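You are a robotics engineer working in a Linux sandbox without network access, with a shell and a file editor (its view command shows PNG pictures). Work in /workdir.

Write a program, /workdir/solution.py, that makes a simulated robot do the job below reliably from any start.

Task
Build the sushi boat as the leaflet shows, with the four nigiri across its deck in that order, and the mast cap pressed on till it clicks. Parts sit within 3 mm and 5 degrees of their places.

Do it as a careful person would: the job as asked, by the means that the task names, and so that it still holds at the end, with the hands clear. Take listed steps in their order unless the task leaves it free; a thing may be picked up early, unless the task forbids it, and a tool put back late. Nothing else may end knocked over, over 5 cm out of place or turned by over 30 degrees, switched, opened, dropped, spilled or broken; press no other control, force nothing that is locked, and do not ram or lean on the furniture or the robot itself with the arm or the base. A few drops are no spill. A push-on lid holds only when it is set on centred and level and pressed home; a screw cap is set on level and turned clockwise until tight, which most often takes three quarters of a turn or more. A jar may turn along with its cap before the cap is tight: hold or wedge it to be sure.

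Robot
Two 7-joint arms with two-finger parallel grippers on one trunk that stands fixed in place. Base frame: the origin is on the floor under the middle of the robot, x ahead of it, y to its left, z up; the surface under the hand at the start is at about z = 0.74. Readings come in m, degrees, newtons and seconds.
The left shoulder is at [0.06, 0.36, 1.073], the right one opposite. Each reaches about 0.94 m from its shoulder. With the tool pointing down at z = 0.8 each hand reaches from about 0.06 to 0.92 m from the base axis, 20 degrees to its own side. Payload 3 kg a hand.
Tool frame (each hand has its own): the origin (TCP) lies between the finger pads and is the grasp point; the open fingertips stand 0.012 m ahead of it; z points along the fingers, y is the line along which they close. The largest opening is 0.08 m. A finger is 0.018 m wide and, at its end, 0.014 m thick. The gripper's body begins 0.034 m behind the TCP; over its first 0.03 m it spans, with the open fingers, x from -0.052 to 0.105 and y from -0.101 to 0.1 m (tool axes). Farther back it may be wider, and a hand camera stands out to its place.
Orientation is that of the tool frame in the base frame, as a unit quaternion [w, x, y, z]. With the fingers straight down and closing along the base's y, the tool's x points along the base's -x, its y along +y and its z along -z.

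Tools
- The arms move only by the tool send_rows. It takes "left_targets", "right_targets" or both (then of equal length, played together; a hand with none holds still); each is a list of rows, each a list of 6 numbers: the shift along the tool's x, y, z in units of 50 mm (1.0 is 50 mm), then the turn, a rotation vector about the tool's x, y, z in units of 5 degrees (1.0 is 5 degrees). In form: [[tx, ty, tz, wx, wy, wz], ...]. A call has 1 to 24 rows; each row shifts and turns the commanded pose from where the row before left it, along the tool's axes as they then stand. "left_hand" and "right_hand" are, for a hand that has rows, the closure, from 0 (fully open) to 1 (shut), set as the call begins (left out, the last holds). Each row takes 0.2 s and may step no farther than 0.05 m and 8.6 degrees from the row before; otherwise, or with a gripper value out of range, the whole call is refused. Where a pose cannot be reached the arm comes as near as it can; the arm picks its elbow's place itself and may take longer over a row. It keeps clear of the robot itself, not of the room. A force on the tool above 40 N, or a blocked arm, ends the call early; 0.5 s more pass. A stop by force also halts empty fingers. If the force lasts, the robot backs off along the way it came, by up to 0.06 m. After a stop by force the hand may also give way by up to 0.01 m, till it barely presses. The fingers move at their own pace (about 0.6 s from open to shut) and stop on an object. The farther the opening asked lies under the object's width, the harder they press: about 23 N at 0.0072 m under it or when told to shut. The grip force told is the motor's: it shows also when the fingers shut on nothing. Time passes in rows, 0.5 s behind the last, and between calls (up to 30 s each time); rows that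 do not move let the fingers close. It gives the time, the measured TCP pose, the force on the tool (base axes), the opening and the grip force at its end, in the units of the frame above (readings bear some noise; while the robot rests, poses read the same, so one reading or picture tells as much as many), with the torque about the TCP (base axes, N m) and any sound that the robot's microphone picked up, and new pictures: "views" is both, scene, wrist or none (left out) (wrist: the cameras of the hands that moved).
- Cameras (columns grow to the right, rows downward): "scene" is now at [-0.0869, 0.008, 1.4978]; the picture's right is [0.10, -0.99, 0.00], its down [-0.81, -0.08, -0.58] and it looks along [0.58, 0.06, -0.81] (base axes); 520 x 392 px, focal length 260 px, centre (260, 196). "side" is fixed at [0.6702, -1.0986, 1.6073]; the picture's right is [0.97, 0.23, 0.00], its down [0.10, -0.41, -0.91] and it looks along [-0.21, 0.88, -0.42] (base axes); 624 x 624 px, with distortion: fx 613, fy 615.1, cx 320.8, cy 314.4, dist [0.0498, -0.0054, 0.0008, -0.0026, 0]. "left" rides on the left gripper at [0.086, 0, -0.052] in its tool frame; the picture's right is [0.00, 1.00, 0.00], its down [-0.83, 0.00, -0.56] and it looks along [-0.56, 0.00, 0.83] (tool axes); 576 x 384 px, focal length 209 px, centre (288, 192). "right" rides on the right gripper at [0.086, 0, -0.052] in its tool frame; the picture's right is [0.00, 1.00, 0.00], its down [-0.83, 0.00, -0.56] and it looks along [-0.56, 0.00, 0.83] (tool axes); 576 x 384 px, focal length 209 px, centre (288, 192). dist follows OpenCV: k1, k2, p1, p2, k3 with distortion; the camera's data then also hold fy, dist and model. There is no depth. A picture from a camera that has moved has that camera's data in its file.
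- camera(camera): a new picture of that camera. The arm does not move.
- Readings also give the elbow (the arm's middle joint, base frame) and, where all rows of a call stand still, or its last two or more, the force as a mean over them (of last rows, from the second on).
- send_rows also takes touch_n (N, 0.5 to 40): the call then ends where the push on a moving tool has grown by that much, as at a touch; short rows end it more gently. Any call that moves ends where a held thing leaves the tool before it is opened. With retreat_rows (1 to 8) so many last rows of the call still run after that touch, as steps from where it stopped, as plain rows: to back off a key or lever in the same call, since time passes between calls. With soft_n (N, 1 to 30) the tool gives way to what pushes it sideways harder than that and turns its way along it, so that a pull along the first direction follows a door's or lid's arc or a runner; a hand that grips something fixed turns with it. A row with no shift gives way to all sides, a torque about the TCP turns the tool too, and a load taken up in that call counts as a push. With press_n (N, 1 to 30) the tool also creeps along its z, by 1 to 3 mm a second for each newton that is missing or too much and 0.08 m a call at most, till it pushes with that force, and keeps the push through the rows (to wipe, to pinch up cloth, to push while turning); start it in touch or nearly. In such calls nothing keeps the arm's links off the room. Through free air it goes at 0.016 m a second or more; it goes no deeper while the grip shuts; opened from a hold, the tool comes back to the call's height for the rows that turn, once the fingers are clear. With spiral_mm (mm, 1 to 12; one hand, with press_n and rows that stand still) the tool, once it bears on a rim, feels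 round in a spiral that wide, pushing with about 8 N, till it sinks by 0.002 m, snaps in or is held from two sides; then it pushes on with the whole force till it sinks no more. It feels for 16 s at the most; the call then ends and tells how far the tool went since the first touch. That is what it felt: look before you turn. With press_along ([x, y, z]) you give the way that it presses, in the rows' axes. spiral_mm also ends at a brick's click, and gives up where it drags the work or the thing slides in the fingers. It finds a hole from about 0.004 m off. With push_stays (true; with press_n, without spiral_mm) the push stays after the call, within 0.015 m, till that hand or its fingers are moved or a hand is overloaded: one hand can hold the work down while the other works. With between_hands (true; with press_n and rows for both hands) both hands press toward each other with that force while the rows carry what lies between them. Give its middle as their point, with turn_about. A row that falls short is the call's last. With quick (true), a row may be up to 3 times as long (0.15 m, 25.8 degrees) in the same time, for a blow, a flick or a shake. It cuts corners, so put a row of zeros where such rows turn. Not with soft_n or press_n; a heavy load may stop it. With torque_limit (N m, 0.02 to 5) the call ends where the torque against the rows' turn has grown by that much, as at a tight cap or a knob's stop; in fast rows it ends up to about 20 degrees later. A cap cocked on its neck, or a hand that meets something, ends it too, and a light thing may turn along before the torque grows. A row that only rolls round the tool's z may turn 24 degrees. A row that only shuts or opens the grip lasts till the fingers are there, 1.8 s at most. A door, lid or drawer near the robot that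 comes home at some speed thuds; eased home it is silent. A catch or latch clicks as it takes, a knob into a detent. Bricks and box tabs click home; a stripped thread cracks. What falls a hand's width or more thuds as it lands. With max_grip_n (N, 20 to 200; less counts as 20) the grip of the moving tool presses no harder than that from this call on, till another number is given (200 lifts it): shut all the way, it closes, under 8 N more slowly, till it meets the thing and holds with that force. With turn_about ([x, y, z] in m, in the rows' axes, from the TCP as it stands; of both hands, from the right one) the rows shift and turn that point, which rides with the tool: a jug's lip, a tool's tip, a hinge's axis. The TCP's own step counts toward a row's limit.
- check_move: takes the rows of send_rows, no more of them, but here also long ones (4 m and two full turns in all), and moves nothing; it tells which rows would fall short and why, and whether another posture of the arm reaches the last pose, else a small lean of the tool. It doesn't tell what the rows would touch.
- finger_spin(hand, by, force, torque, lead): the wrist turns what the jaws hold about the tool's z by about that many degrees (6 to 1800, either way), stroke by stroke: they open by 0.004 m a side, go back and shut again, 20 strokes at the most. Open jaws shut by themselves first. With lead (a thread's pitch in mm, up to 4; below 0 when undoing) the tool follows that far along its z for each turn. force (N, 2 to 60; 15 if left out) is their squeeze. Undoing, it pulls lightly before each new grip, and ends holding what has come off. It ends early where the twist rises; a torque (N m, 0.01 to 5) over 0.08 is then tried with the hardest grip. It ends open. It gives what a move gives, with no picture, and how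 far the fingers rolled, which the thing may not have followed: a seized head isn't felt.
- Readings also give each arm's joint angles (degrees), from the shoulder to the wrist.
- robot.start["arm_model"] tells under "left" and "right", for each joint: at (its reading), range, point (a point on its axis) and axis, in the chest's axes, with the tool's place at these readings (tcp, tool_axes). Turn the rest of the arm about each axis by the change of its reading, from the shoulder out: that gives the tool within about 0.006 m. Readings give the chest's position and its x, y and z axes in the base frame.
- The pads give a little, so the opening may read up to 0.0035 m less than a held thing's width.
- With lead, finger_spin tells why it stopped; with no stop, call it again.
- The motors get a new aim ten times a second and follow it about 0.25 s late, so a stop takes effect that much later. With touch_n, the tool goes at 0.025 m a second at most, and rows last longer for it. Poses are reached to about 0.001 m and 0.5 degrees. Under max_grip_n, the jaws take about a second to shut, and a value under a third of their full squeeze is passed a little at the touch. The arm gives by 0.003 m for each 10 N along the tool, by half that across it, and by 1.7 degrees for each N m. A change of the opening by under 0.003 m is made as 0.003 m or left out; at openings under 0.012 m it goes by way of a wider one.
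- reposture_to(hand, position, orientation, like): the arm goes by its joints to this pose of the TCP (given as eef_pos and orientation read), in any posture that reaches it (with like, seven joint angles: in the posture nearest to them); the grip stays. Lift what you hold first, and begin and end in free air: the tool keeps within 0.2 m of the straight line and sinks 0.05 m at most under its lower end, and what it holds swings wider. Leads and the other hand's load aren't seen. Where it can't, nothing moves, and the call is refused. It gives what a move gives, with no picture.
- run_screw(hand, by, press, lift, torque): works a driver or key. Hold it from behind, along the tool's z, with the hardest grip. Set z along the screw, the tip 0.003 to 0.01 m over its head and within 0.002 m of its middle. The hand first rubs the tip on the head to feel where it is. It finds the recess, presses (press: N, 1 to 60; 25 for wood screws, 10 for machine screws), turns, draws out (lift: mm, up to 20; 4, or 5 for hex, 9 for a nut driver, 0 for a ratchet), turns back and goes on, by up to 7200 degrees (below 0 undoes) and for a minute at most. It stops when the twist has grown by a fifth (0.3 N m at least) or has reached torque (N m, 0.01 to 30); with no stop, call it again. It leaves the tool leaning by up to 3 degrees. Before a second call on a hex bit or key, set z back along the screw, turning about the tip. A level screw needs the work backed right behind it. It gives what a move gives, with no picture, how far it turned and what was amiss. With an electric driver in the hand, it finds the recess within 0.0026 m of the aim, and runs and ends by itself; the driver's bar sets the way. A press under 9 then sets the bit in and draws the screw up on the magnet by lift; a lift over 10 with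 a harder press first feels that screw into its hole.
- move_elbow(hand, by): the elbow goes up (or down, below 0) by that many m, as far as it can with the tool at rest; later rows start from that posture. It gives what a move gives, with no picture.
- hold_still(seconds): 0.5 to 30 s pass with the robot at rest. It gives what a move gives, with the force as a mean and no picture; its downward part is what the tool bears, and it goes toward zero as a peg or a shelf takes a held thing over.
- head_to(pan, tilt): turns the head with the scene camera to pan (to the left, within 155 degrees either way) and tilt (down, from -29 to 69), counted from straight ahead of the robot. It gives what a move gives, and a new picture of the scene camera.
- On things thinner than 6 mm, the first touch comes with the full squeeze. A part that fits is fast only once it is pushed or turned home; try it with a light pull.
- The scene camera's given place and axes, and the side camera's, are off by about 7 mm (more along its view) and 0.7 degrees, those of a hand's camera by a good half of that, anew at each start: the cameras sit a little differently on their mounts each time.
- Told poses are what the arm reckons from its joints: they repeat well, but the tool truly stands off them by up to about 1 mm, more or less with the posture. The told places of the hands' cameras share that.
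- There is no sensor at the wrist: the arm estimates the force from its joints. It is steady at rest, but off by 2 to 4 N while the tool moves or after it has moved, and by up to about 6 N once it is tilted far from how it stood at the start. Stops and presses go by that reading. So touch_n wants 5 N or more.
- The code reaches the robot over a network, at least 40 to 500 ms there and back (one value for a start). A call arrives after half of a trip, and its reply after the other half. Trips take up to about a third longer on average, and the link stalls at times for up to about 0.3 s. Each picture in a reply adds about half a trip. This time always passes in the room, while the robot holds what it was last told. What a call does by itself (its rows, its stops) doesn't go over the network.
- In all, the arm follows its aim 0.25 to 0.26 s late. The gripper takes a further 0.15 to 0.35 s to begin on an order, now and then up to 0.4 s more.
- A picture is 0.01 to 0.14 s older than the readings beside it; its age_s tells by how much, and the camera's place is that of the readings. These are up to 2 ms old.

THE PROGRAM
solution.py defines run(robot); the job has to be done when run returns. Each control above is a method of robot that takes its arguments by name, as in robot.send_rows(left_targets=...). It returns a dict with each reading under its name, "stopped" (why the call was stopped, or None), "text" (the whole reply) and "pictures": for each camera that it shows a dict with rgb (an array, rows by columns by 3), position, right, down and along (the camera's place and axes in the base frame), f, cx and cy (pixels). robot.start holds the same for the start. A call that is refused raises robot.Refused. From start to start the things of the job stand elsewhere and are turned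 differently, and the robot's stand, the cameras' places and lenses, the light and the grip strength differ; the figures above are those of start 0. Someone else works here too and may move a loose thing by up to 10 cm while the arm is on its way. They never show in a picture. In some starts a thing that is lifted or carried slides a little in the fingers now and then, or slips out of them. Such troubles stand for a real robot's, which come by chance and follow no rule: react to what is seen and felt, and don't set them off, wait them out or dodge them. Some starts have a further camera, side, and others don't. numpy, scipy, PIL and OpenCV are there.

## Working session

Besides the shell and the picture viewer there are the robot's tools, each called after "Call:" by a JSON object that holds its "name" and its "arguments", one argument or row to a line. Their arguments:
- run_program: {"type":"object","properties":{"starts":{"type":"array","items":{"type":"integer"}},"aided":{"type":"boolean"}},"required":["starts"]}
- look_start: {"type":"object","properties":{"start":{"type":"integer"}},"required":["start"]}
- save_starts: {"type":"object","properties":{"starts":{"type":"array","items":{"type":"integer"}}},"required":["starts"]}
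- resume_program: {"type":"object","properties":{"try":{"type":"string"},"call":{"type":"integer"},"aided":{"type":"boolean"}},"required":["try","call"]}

Start 0 reads:
time_s: 0.0
left_eef_pos: [0.5305, 0.3266, 1.0034]
left_orientation: [0.0, 0.0, 1.0, 0.0]
left_contact_force: [0.0, 0.0, 0.0]
left_moment: [0.0, 0.0, 0.0]
left_finger_gap: 0.0799
left_finger_force: 0.1
left_joint angles: [-0.6, -7.9, 4.6, 138.4, 0.8, 49.6, 3.5]
left_elbow: [0.0982, 0.354, 1.397]
right_eef_pos: [0.5417, -0.1282, 1.0876]
right_orientation: [0.0, -0.001, 1.0, 0.0]
right_contact_force: [0.0, 0.0, 0.0]
right_moment: [0.0, 0.0, 0.0]
right_finger_gap: 0.0799
right_finger_force: 0.1
right_joint angles: [21.2, -2.9, 4.4, 119.5, 0.2, 63.4, 25.5]
right_elbow: [0.1192, -0.33, 1.393]
chest position: [0.0001, -0.0002, 1.0731]
chest axes: [[1.0, 0.0, 0.0], [0.0, 1.0, 0.0], [0.0, 0.0, 1.0]]
head pan, tilt: [5.9, 54.3]
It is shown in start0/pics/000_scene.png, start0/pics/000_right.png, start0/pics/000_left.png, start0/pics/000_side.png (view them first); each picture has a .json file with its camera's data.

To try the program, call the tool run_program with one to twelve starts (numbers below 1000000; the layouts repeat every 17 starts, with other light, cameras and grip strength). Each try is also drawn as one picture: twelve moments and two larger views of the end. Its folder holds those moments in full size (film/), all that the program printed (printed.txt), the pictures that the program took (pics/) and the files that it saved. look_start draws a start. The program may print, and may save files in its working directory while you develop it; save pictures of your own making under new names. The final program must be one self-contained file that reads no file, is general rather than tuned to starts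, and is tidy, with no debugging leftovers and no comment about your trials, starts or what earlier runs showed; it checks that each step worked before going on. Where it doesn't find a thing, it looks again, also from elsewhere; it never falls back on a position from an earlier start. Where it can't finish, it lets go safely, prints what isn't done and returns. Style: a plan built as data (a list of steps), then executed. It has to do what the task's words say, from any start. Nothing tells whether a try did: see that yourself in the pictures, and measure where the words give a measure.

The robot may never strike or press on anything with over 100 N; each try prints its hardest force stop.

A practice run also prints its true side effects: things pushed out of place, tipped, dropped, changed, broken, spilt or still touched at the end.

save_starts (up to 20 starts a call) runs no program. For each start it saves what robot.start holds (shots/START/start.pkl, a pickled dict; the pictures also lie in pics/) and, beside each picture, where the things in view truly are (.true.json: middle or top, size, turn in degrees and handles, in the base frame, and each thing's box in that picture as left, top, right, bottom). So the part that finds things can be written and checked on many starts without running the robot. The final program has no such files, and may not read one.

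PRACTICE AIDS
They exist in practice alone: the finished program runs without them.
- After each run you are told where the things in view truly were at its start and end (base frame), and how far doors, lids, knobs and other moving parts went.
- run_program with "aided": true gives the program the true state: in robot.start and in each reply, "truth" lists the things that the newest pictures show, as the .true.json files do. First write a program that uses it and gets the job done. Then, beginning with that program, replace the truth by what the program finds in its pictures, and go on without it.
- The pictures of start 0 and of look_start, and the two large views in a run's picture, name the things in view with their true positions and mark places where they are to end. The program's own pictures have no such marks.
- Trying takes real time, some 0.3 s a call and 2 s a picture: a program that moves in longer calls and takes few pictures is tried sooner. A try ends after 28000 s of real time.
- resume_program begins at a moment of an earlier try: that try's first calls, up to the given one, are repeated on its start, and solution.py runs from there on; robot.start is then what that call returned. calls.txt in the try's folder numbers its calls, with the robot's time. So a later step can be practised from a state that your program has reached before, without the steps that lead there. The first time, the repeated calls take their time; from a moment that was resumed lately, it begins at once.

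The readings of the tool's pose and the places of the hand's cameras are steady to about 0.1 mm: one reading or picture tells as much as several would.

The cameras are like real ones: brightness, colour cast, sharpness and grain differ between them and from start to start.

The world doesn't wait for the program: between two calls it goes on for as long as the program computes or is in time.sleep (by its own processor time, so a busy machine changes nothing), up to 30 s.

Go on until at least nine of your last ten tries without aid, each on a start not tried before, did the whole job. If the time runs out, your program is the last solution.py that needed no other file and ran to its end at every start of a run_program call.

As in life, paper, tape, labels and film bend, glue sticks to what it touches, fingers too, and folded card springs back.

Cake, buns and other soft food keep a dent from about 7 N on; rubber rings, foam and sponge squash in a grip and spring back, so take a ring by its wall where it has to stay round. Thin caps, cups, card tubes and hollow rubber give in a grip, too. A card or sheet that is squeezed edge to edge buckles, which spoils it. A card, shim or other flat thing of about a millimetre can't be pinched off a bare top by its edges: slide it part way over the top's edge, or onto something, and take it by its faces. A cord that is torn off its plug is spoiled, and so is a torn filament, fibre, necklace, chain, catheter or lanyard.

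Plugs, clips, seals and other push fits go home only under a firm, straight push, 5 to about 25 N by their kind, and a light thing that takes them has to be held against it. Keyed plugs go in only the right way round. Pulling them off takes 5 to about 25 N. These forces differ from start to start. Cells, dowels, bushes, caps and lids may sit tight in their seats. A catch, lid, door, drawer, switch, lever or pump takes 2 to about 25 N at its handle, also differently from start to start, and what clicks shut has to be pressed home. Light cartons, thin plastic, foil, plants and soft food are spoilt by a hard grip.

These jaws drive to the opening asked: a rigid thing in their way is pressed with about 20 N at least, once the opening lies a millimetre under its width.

```bash
cd /workdir; ls -laR . | head -50; for f in start0/pics/*.json; do echo $f; cat $f; echo; done; nproc; free -g; python3 -c "import cv2,scipy,numpy;print(cv2.__version__,scipy.__version__,numpy.__version__)"
```

```text
.:
total 16
drwxr-xr-x  4 agent agent 4096 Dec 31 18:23 .
drwxr-xr-x 22 root  root  4096 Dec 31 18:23 ..
drwxr-xr-x  2 agent agent 4096 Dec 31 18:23 pics
drwxr-xr-x  3 agent agent 4096 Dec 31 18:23 start0

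./pics:
total 8
drwxr-xr-x 2 agent agent 4096 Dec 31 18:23 .
drwxr-xr-x 4 agent agent 4096 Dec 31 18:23 ..

./start0:
total 12
drwxr-xr-x 3 agent agent 4096 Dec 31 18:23 .
drwxr-xr-x 4 agent agent 4096 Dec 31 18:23 ..
drwxr-xr-x 2 agent agent 4096 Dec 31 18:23 pics

./start0/pics:
total 1584
drwxr-xr-x 2 agent agent   4096 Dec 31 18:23 .
drwxr-xr-x 3 agent agent   4096 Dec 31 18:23 ..
-rw-r--r-- 1 agent agent    195 Jan  1  1970 000_left.json
-rw-r--r-- 1 agent agent 309131 Jan  1  1970 000_left.png
-rw-r--r-- 1 agent agent    196 Jan  1  1970 000_right.json
-rw-r--r-- 1 agent agent 346218 Jan  1  1970 000_right.png
-rw-r--r-- 1 agent agent    197 Jan  1  1970 000_scene.json
-rw-r--r-- 1 agent agent 346742 Jan  1  1970 000_scene.png
-rw-r--r-- 1 agent agent    276 Jan  1  1970 000_side.json
-rw-r--r-- 1 agent agent 589510 Jan  1  1970 000_side.png
start0/pics/000_left.json
{"position": [0.4438, 0.3272, 1.0556], "right": [-0.0021, 1.0, -0.0003], "down": [0.8279, 0.0019, 0.5609], "along": [0.5609, 0.0009, -0.8279], "f": 208.9, "cx": 288.0, "cy": 192.0, "age_s": 0.03}
start0/pics/000_right.json
{"position": [0.455, -0.1277, 1.1388], "right": [-0.0034, 1.0, -0.0013], "down": [0.8276, 0.0035, 0.5614], "along": [0.5614, 0.0008, -0.8276], "f": 208.9, "cx": 288.0, "cy": 192.0, "age_s": 0.046}
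start0/pics/000_scene.json
{"position": [-0.0869, 0.008, 1.4978], "right": [0.1032, -0.9947, 0.0], "down": [-0.8082, -0.0838, -0.583], "along": [0.5798, 0.0602, -0.8125], "f": 259.6, "cx": 260.0, "cy": 196.0, "age_s": 0.053}
start0/pics/000_side.json
{"position": [0.6702, -1.0986, 1.6073], "right": [0.974, 0.2264, 0.0], "down": [0.0957, -0.4115, -0.9064], "along": [-0.2052, 0.8828, -0.4225], "f": 613.0, "cx": 320.8, "cy": 314.4, "fy": 615.1, "dist": [0.0498, -0.0054, 0.0008, -0.0026, 0], "model": "radial", "age_s": 0.041}
2
               total        used        free      shared  buff/cache   available
Mem:               3           0           3           0           0           3
Swap:              0           0           0
4.12.0 1.16.1 2.3.5
```

View /workdir/start0/pics/000_scene.png

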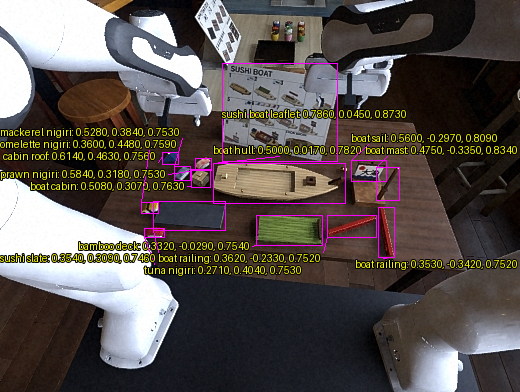

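View /workdir/start0/pics/000_right.png

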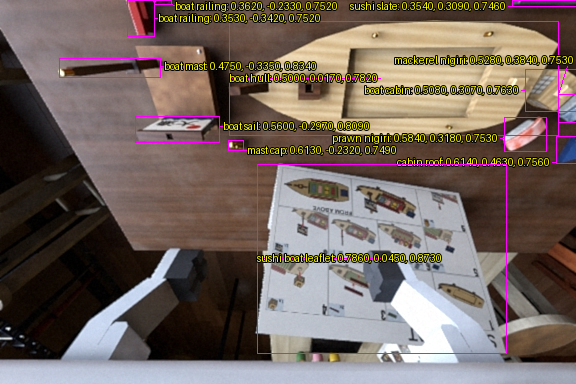

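View /workdir/start0/pics/000_left.png

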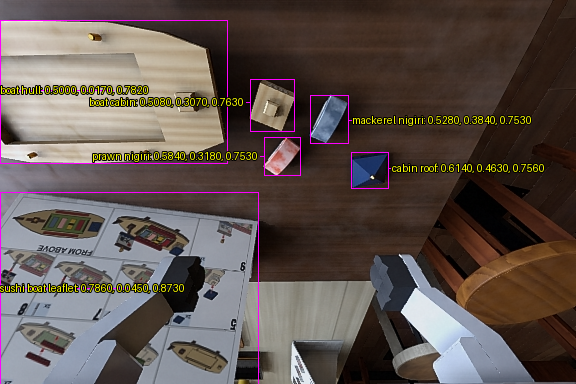

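View /workdir/start0/pics/000_side.png

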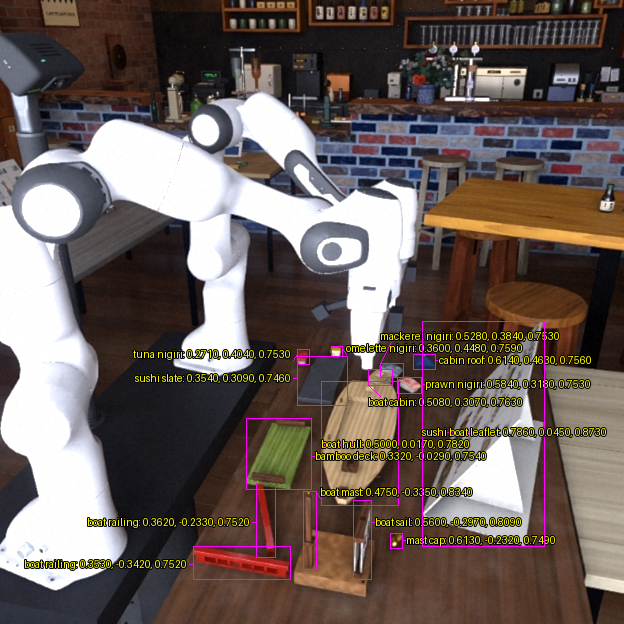

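Call:
{"name": "save_starts", "arguments": {
  "starts": [0,1,2,3,4,5,6,7,8,9,10,11,12,13,14,15,16]
}}

```text
shots/0: start.pkl, pics/000_scene.true.json, pics/000_right.true.json, pics/000_left.true.json, pics/000_side.true.json
shots/1: start.pkl, pics/000_scene.true.json, pics/000_right.true.json, pics/000_left.true.json, pics/000_side.true.json
shots/2: start.pkl, pics/000_scene.true.json, pics/000_right.true.json, pics/000_left.true.json, pics/000_side.true.json
shots/3: start.pkl, pics/000_scene.true.json, pics/000_right.true.json, pics/000_left.true.json, pics/000_side.true.json
shots/4: start.pkl, pics/000_scene.true.json, pics/000_right.true.json, pics/000_left.true.json, pics/000_side.true.json
shots/5: start.pkl, pics/000_scene.true.json, pics/000_right.true.json, pics/000_left.true.json, pics/000_side.true.json
shots/6: start.pkl, pics/000_scene.true.json, pics/000_right.true.json, pics/000_left.true.json, pics/000_side.true.json
shots/7: start.pkl, pics/000_scene.true.json, pics/000_right.true.json, pics/000_left.true.json, pics/000_side.true.json
shots/8: start.pkl, pics/000_scene.true.json, pics/000_right.true.json, pics/000_left.true.json, pics/000_side.true.json
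shots/9: start.pkl, pics/000_scene.true.json, pics/000_right.true.json, pics/000_left.true.json, pics/000_side.true.json
shots/10: start.pkl, pics/000_scene.true.json, pics/000_right.true.json, pics/000_left.true.json, pics/000_side.true.json
shots/11: start.pkl, pics/000_scene.true.json, pics/000_right.true.json, pics/000_left.true.json, pics/000_side.true.json
shots/12: start.pkl, pics/000_scene.true.json, pics/000_right.true.json, pics/000_left.true.json, pics/000_side.true.json
shots/13: start.pkl, pics/000_scene.true.json, pics/000_right.true.json, pics/000_left.true.json, pics/000_side.true.json
shots/14: start.pkl, pics/000_scene.true.json, pics/000_right.true.json, pics/000_left.true.json, pics/000_side.true.json
shots/15: start.pkl, pics/000_scene.true.json, pics/000_right.true.json, pics/000_left.true.json, pics/000_side.true.json
shots/16: start.pkl, pics/000_scene.true.json, pics/000_right.true.json, pics/000_left.true.json, pics/000_side.true.json
```

```bash
cd /workdir; ls shots/0 shots/0/pics; cat shots/0/pics/000_scene.true.json; echo; cat shots/0/pics/000_right.true.json; python3 -c "
import pickle
s=pickle.load(open('shots/0/start.pkl','rb'))
for k,v in s.items():
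    if k=='pictures':
        for c,p in v.items(): print(c,{a:(b if a!='rgb' else b.shape) for a,b in p.items()})
    else: print(repr(k),v)
"
```

```text
shots/0:
pics
start.pkl

shots/0/pics:
000_left.json
000_left.png
000_left.true.json
000_right.json
000_right.png
000_right.true.json
000_scene.json
000_scene.png
000_scene.true.json
000_side.json
000_side.png
000_side.true.json
{"time_s": 0.0, "things": [{"name": "boat hull", "centre": [0.5, 0.017, 0.782], "size": [0.452, 0.152, 0.085], "yaw": -89.0, "tilt": 0, "foot_top_z": [0.74, 0.825], "box": [213, 163, 345, 203]}, {"name": "bamboo deck", "centre": [0.332, -0.029, 0.754], "size": [0.209, 0.095, 0.028], "yaw": 92.0, "tilt": 0, "foot_top_z": [0.74, 0.768], "box": [256, 215, 322, 245]}, {"name": "boat cabin", "centre": [0.508, 0.307, 0.763], "size": [0.044, 0.044, 0.046], "yaw": -22.0, "tilt": 0, "foot_top_z": [0.74, 0.786], "box": [191, 169, 210, 187]}, {"name": "cabin roof", "centre": [0.614, 0.463, 0.756], "size": [0.054, 0.054, 0.033], "yaw": -170.0, "tilt": 0, "foot_top_z": [0.74, 0.773], "box": [162, 152, 178, 164]}, {"name": "boat railing", "centre": [0.362, -0.233, 0.752], "size": [0.174, 0.012, 0.025], "yaw": 115.0, "tilt": 0, "foot_top_z": [0.74, 0.765], "box": [327, 215, 376, 237]}, {"name": "boat railing", "centre": [0.353, -0.342, 0.752], "size": [0.174, 0.012, 0.025], "yaw": -180.0, "tilt": 0, "foot_top_z": [0.74, 0.765], "box": [378, 207, 394, 257]}, {"name": "boat mast", "centre": [0.475, -0.335, 0.834], "size": [0.018, 0.018, 0.181], "yaw": -90.0, "tilt": 0, "foot_top_z": [0.744, 0.925], "box": [376, 167, 399, 200]}, {"name": "boat sail", "centre": [0.56, -0.297, 0.809], "size": [0.092, 0.014, 0.086], "yaw": -90.0, "tilt": 0, "foot_top_z": [0.766, 0.852], "box": [351, 160, 386, 181]}, {"name": "tuna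 nigiri", "centre": [0.271, 0.404, 0.753], "size": [0.027, 0.06, 0.026], "yaw": -174.0, "tilt": 0, "foot_top_z": [0.74, 0.766], "box": [144, 228, 164, 237]}, {"name": "omelette nigiri", "centre": [0.36, 0.448, 0.759], "size": [0.027, 0.06, 0.026], "yaw": -171.0, "tilt": 17, "foot_top_z": [0.737, 0.78], "box": [141, 202, 158, 213]}, {"name": "prawn nigiri", "centre": [0.584, 0.318, 0.753], "size": [0.027, 0.06, 0.026], "yaw": -128.0, "tilt": 0, "foot_top_z": [0.74, 0.766], "box": [195, 158, 211, 170]}, {"name": "mackerel nigiri", "centre": [0.528, 0.384, 0.753], "size": [0.027, 0.06, 0.026], "yaw": -113.0, "tilt": 0, "foot_top_z": [0.74, 0.766], "box": [174, 166, 190, 180]}, {"name": "mast cap", "centre": [0.613, -0.232, 0.749], "size": [0.019, 0.019, 0.027], "yaw": 76.0, "tilt": 85, "foot_top_z": [0.739, 0.76]}, {"name": "sushi slate", "centre": [0.354, 0.309, 0.746], "size": [0.23, 0.09, 0.012], "yaw": -90.0, "tilt": 0, "foot_top_z": [0.74, 0.752], "box": [153, 201, 225, 230]}, {"name": "sushi boat leaflet", "centre": [0.786, 0.045, 0.873], "size": [0.42, 0.193, 0.265], "yaw": -100.0, "tilt": 0, "foot_top_z": [0.74, 1.005], "box": [222, 63, 337, 161]}]}
{"time_s": 0.0, "things": [{"name": "boat hull", "centre": [0.5, 0.017, 0.782], "size": [0.452, 0.152, 0.085], "yaw": -89.0, "tilt": 0, "foot_top_z": [0.74, 0.825], "box": [229, 21, 558, 135]}, {"name": "bamboo deck", "centre": [0.332, -0.029, 0.754], "size": [0.209, 0.095, 0.028], "yaw": 92.0, "tilt": 0, "foot_top_z": [0.74, 0.768]}, {"name": "boat cabin", "centre": [0.508, 0.307, 0.763], "size": [0.044, 0.044, 0.046], "yaw": -22.0, "tilt": 0, "foot_top_z": [0.74, 0.786], "box": [525, 69, 576, 111]}, {"name": "cabin roof", "centre": [0.614, 0.463, 0.756], "size": [0.054, 0.054, 0.033], "yaw": -170.0, "tilt": 0, "foot_top_z":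 [0.74, 0.773], "box": [556, 136, 576, 163]}, {"name": "boat railing", "centre": [0.362, -0.233, 0.752], "size": [0.174, 0.012, 0.025], "yaw": 115.0, "tilt": 0, "foot_top_z": [0.74, 0.765], "box": [154, 0, 171, 4]}, {"name": "boat railing", "centre": [0.353, -0.342, 0.752], "size": [0.174, 0.012, 0.025], "yaw": -180.0, "tilt": 0, "foot_top_z": [0.74, 0.765], "box": [127, 0, 154, 36]}, {"name": "boat mast", "centre": [0.475, -0.335, 0.834], "size": [0.018, 0.018, 0.181], "yaw": -90.0, "tilt": 0, "foot_top_z": [0.744, 0.925], "box": [59, 58, 160, 77]}, {"name": "boat sail", "centre": [0.56, -0.297, 0.809], "size": [0.092, 0.014, 0.086], "yaw": -90.0, "tilt": 0, "foot_top_z": [0.766, 0.852], "box": [135, 116, 219, 142]}, {"name": "tuna nigiri", "centre": [0.271, 0.404, 0.753], "size": [0.027, 0.06, 0.026], "yaw": -174.0, "tilt": 0, "foot_top_z": [0.74, 0.766]}, {"name": "omelette nigiri", "centre": [0.36, 0.448, 0.759], "size": [0.027, 0.06, 0.026], "yaw": -171.0, "tilt": 17, "foot_top_z": [0.737, 0.78]}, {"name": "prawn nigiri", "centre": [0.584, 0.318, 0.753], "size": [0.027, 0.06, 0.026], "yaw": -128.0, "tilt": 0, "foot_top_z": [0.74, 0.766], "box": [504, 117, 546, 151]}, {"name": "mackerel nigiri", "centre": [0.528, 0.384, 0.753], "size": [0.027, 0.06, 0.026], "yaw": -113.0, "tilt": 0, "foot_top_z": [0.74, 0.766], "box": [558, 94, 576, 122]}, {"name": "mast cap", "centre": [0.613, -0.232, 0.749], "size": [0.019, 0.019, 0.027], "yaw": 76.0, "tilt": 85, "foot_top_z": [0.739, 0.76], "box": [228, 140, 243, 150]}, {"name": "sushi slate", "centre": [0.354, 0.309, 0.746], "size": [0.23, 0.09, 0.012], "yaw": -90.0, "tilt": 0, "foot_top_z": [0.74, 0.752], "box": [512, 0, 576, 6]}, {"name": "sushi boat leaflet", "centre": [0.786, 0.045, 0.873], "size": [0.42, 0.193, 0.265], "yaw":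 -100.0, "tilt": 0, "foot_top_z": [0.74, 1.005], "box": [257, 164, 506, 353]}]}'stopped' None
'text' time_s: 0.0
left_eef_pos: [0.5305, 0.3266, 1.0034]
left_orientation: [0.0, 0.0, 1.0, 0.0]
left_contact_force: [0.0, 0.0, 0.0]
left_moment: [0.0, 0.0, 0.0]
left_finger_gap: 0.0799
left_finger_force: 0.1
left_joint angles: [-0.6, -7.9, 4.6, 138.4, 0.8, 49.6, 3.5]
left_elbow: [0.0982, 0.354, 1.397]
right_eef_pos: [0.5417, -0.1282, 1.0876]
right_orientation: [0.0, -0.001, 1.0, 0.0]
right_contact_force: [0.0, 0.0, 0.0]
right_moment: [0.0, 0.0, 0.0]
right_finger_gap: 0.0799
right_finger_force: 0.1
right_joint angles: [21.2, -2.9, 4.4, 119.5, 0.2, 63.4, 25.5]
right_elbow: [0.1192, -0.33, 1.393]
chest position: [0.0001, -0.0002, 1.0731]
chest axes: [[1.0, 0.0, 0.0], [0.0, 1.0, 0.0], [0.0, 0.0, 1.0]]
head pan, tilt: [5.9, 54.3]
'time_s' 0.0
'left_eef_pos' [0.5305, 0.3266, 1.0034]
'left_orientation' [0.0, 0.0, 1.0, 0.0]
'left_contact_force' [0.0, 0.0, 0.0]
'left_moment' [0.0, 0.0, 0.0]
'left_finger_gap' 0.0799
'left_finger_force' 0.1
'left_joint angles' [-0.6, -7.9, 4.6, 138.4, 0.8, 49.6, 3.5]
'left_elbow' [0.0982, 0.354, 1.397]
'right_eef_pos' [0.5417, -0.1282, 1.0876]
'right_orientation' [0.0, -0.001, 1.0, 0.0]
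'right_contact_force' [0.0, 0.0, 0.0]
'right_moment' [0.0, 0.0, 0.0]
'right_finger_gap' 0.0799
'right_finger_force' 0.1
'right_joint angles' [21.2, -2.9, 4.4, 119.5, 0.2, 63.4, 25.5]
'right_elbow' [0.1192, -0.33, 1.393]
'chest position' [0.0001, -0.0002, 1.0731]
'chest axes' [[1.0, 0.0, 0.0], [0.0, 1.0, 0.0], [0.0, 0.0, 1.0]]
'head pan, tilt' [5.9, 54.3]
scene {'position': array([-0.0869,  0.008 ,  1.4978]), 'right': array([ 0.1032, -0.9947,  0.    ]), 'down': array([-0.8082, -0.0838, -0.583 ]), 'along': array([ 0.5798,  0.0602, -0.8125]), 'f': 259.6, 'cx': 260.0, 'cy': 196.0, 'age_s': 0.053, 'rgb': (392, 520, 3)}
right {'position': array([ 0.455 , -0.1277,  1.1388]), 'right': array([-0.0034,  1.    , -0.0013]), 'down': array([0.8276, 0.0035, 0.5614]), 'along': array([ 5.614e-01,  8.000e-04, -8.276e-01]), 'f': 208.9, 'cx': 288.0, 'cy': 192.0, 'age_s': 0.046, 'rgb': (384, 576, 3)}
left {'position': array([0.4438, 0.3272, 1.0556]), 'right': array([-2.1e-03,  1.0e+00, -3.0e-04]), 'down': array([0.8279, 0.0019, 0.5609]), 'along': array([ 0.5609,  0.0009, -0.8279]), 'f': 208.9, 'cx': 288.0, 'cy': 192.0, 'age_s': 0.03, 'rgb': (384, 576, 3)}
side {'position': array([ 0.6702, -1.0986,  1.6073]), 'right': array([0.974 , 0.2264, 0.    ]), 'down': array([ 0.0957, -0.4115, -0.9064]), 'along': array([-0.2052,  0.8828, -0.4225]), 'f': 613.0, 'cx': 320.8, 'cy': 314.4, 'fy': 615.1, 'dist': array([ 0.0498, -0.0054,  0.0008, -0.0026,  0.    ]), 'model': 'radial', 'age_s': 0.041, 'rgb': (624, 624, 3)}
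'arm_model' {'left': {'at': [-0.6, -7.9, 4.62, 138.38, 0.81, 49.55, 3.47], 'range': [[-164.0, 164.0], [-99.0, 99.0], [-164.0, 164.0], [6.0, 174.0], [-164.0, 164.0], [-33.0, 179.0], [-209.0, 119.0]], 'point': [[0.06, 0.36, 0.0], [0.06, 0.36, 0.0], [0.0166, 0.3595, 0.313], [0.0981, 0.3537, 0.3243], [0.443, 0.3318, 0.1377], [0.443, 0.3318, 0.1377], [0.5307, 0.3265, 0.0306]], 'axis': [[0.0, 0.0, -1.0], [-0.0104, 0.9999, 0.0], [0.1375, 0.0014, -0.9905], [0.0694, 0.9975, 0.0111], [-0.7591, 0.0456, 0.6494], [0.0603, 0.9982, 0.0003], [0.0009, -0.0004, 1.0]], 'slides': [False, False, False, False, False, False, False], 'tcp': [0.5306, 0.3266, -0.0694], 'tool_axes': [[-1.0, -0.0002, 0.0009], [-0.0002, 1.0, 0.0004], [-0.0009, 0.0004, -1.0]]}, 'right': {'at': [21.19, -2.93, 4.45, 119.54, 0.23, 63.4, 25.48], 'range': [[-164.0, 164.0], [-99.0, 99.0], [-164.0, 164.0], [6.0, 174.0], [-164.0, 164.0], [-33.0, 179.0], [-209.0, 119.0]], 'point': [[0.06, -0.36, 0.0], [0.06, -0.36, 0.0], [0.0449, -0.3658, 0.3156], [0.1192, -0.3302, 0.3198], [0.4622, -0.166, 0.2215], [0.4622, -0.166, 0.2215], [0.5416, -0.1281, 0.1145]], 'axis': [[0.0, 0.0, 1.0], [-0.3615, 0.9324, 0.0], [-0.0477, -0.0185, 0.9987], [-0.4327, 0.9015, -0.004], [0.8068, 0.3852, -0.448], [-0.431, 0.9023, -0.0004], [-0.0001, -0.0005, -1.0]], 'slides': [False, False, False, False, False, False, False], 'tcp': [0.5416, -0.1282, 0.0145], 'tool_axes': [[-1.0, -0.0009, 0.0001], [-0.0009, 1.0, -0.0005], [-0.0001, -0.0005, -1.0]]}}
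```

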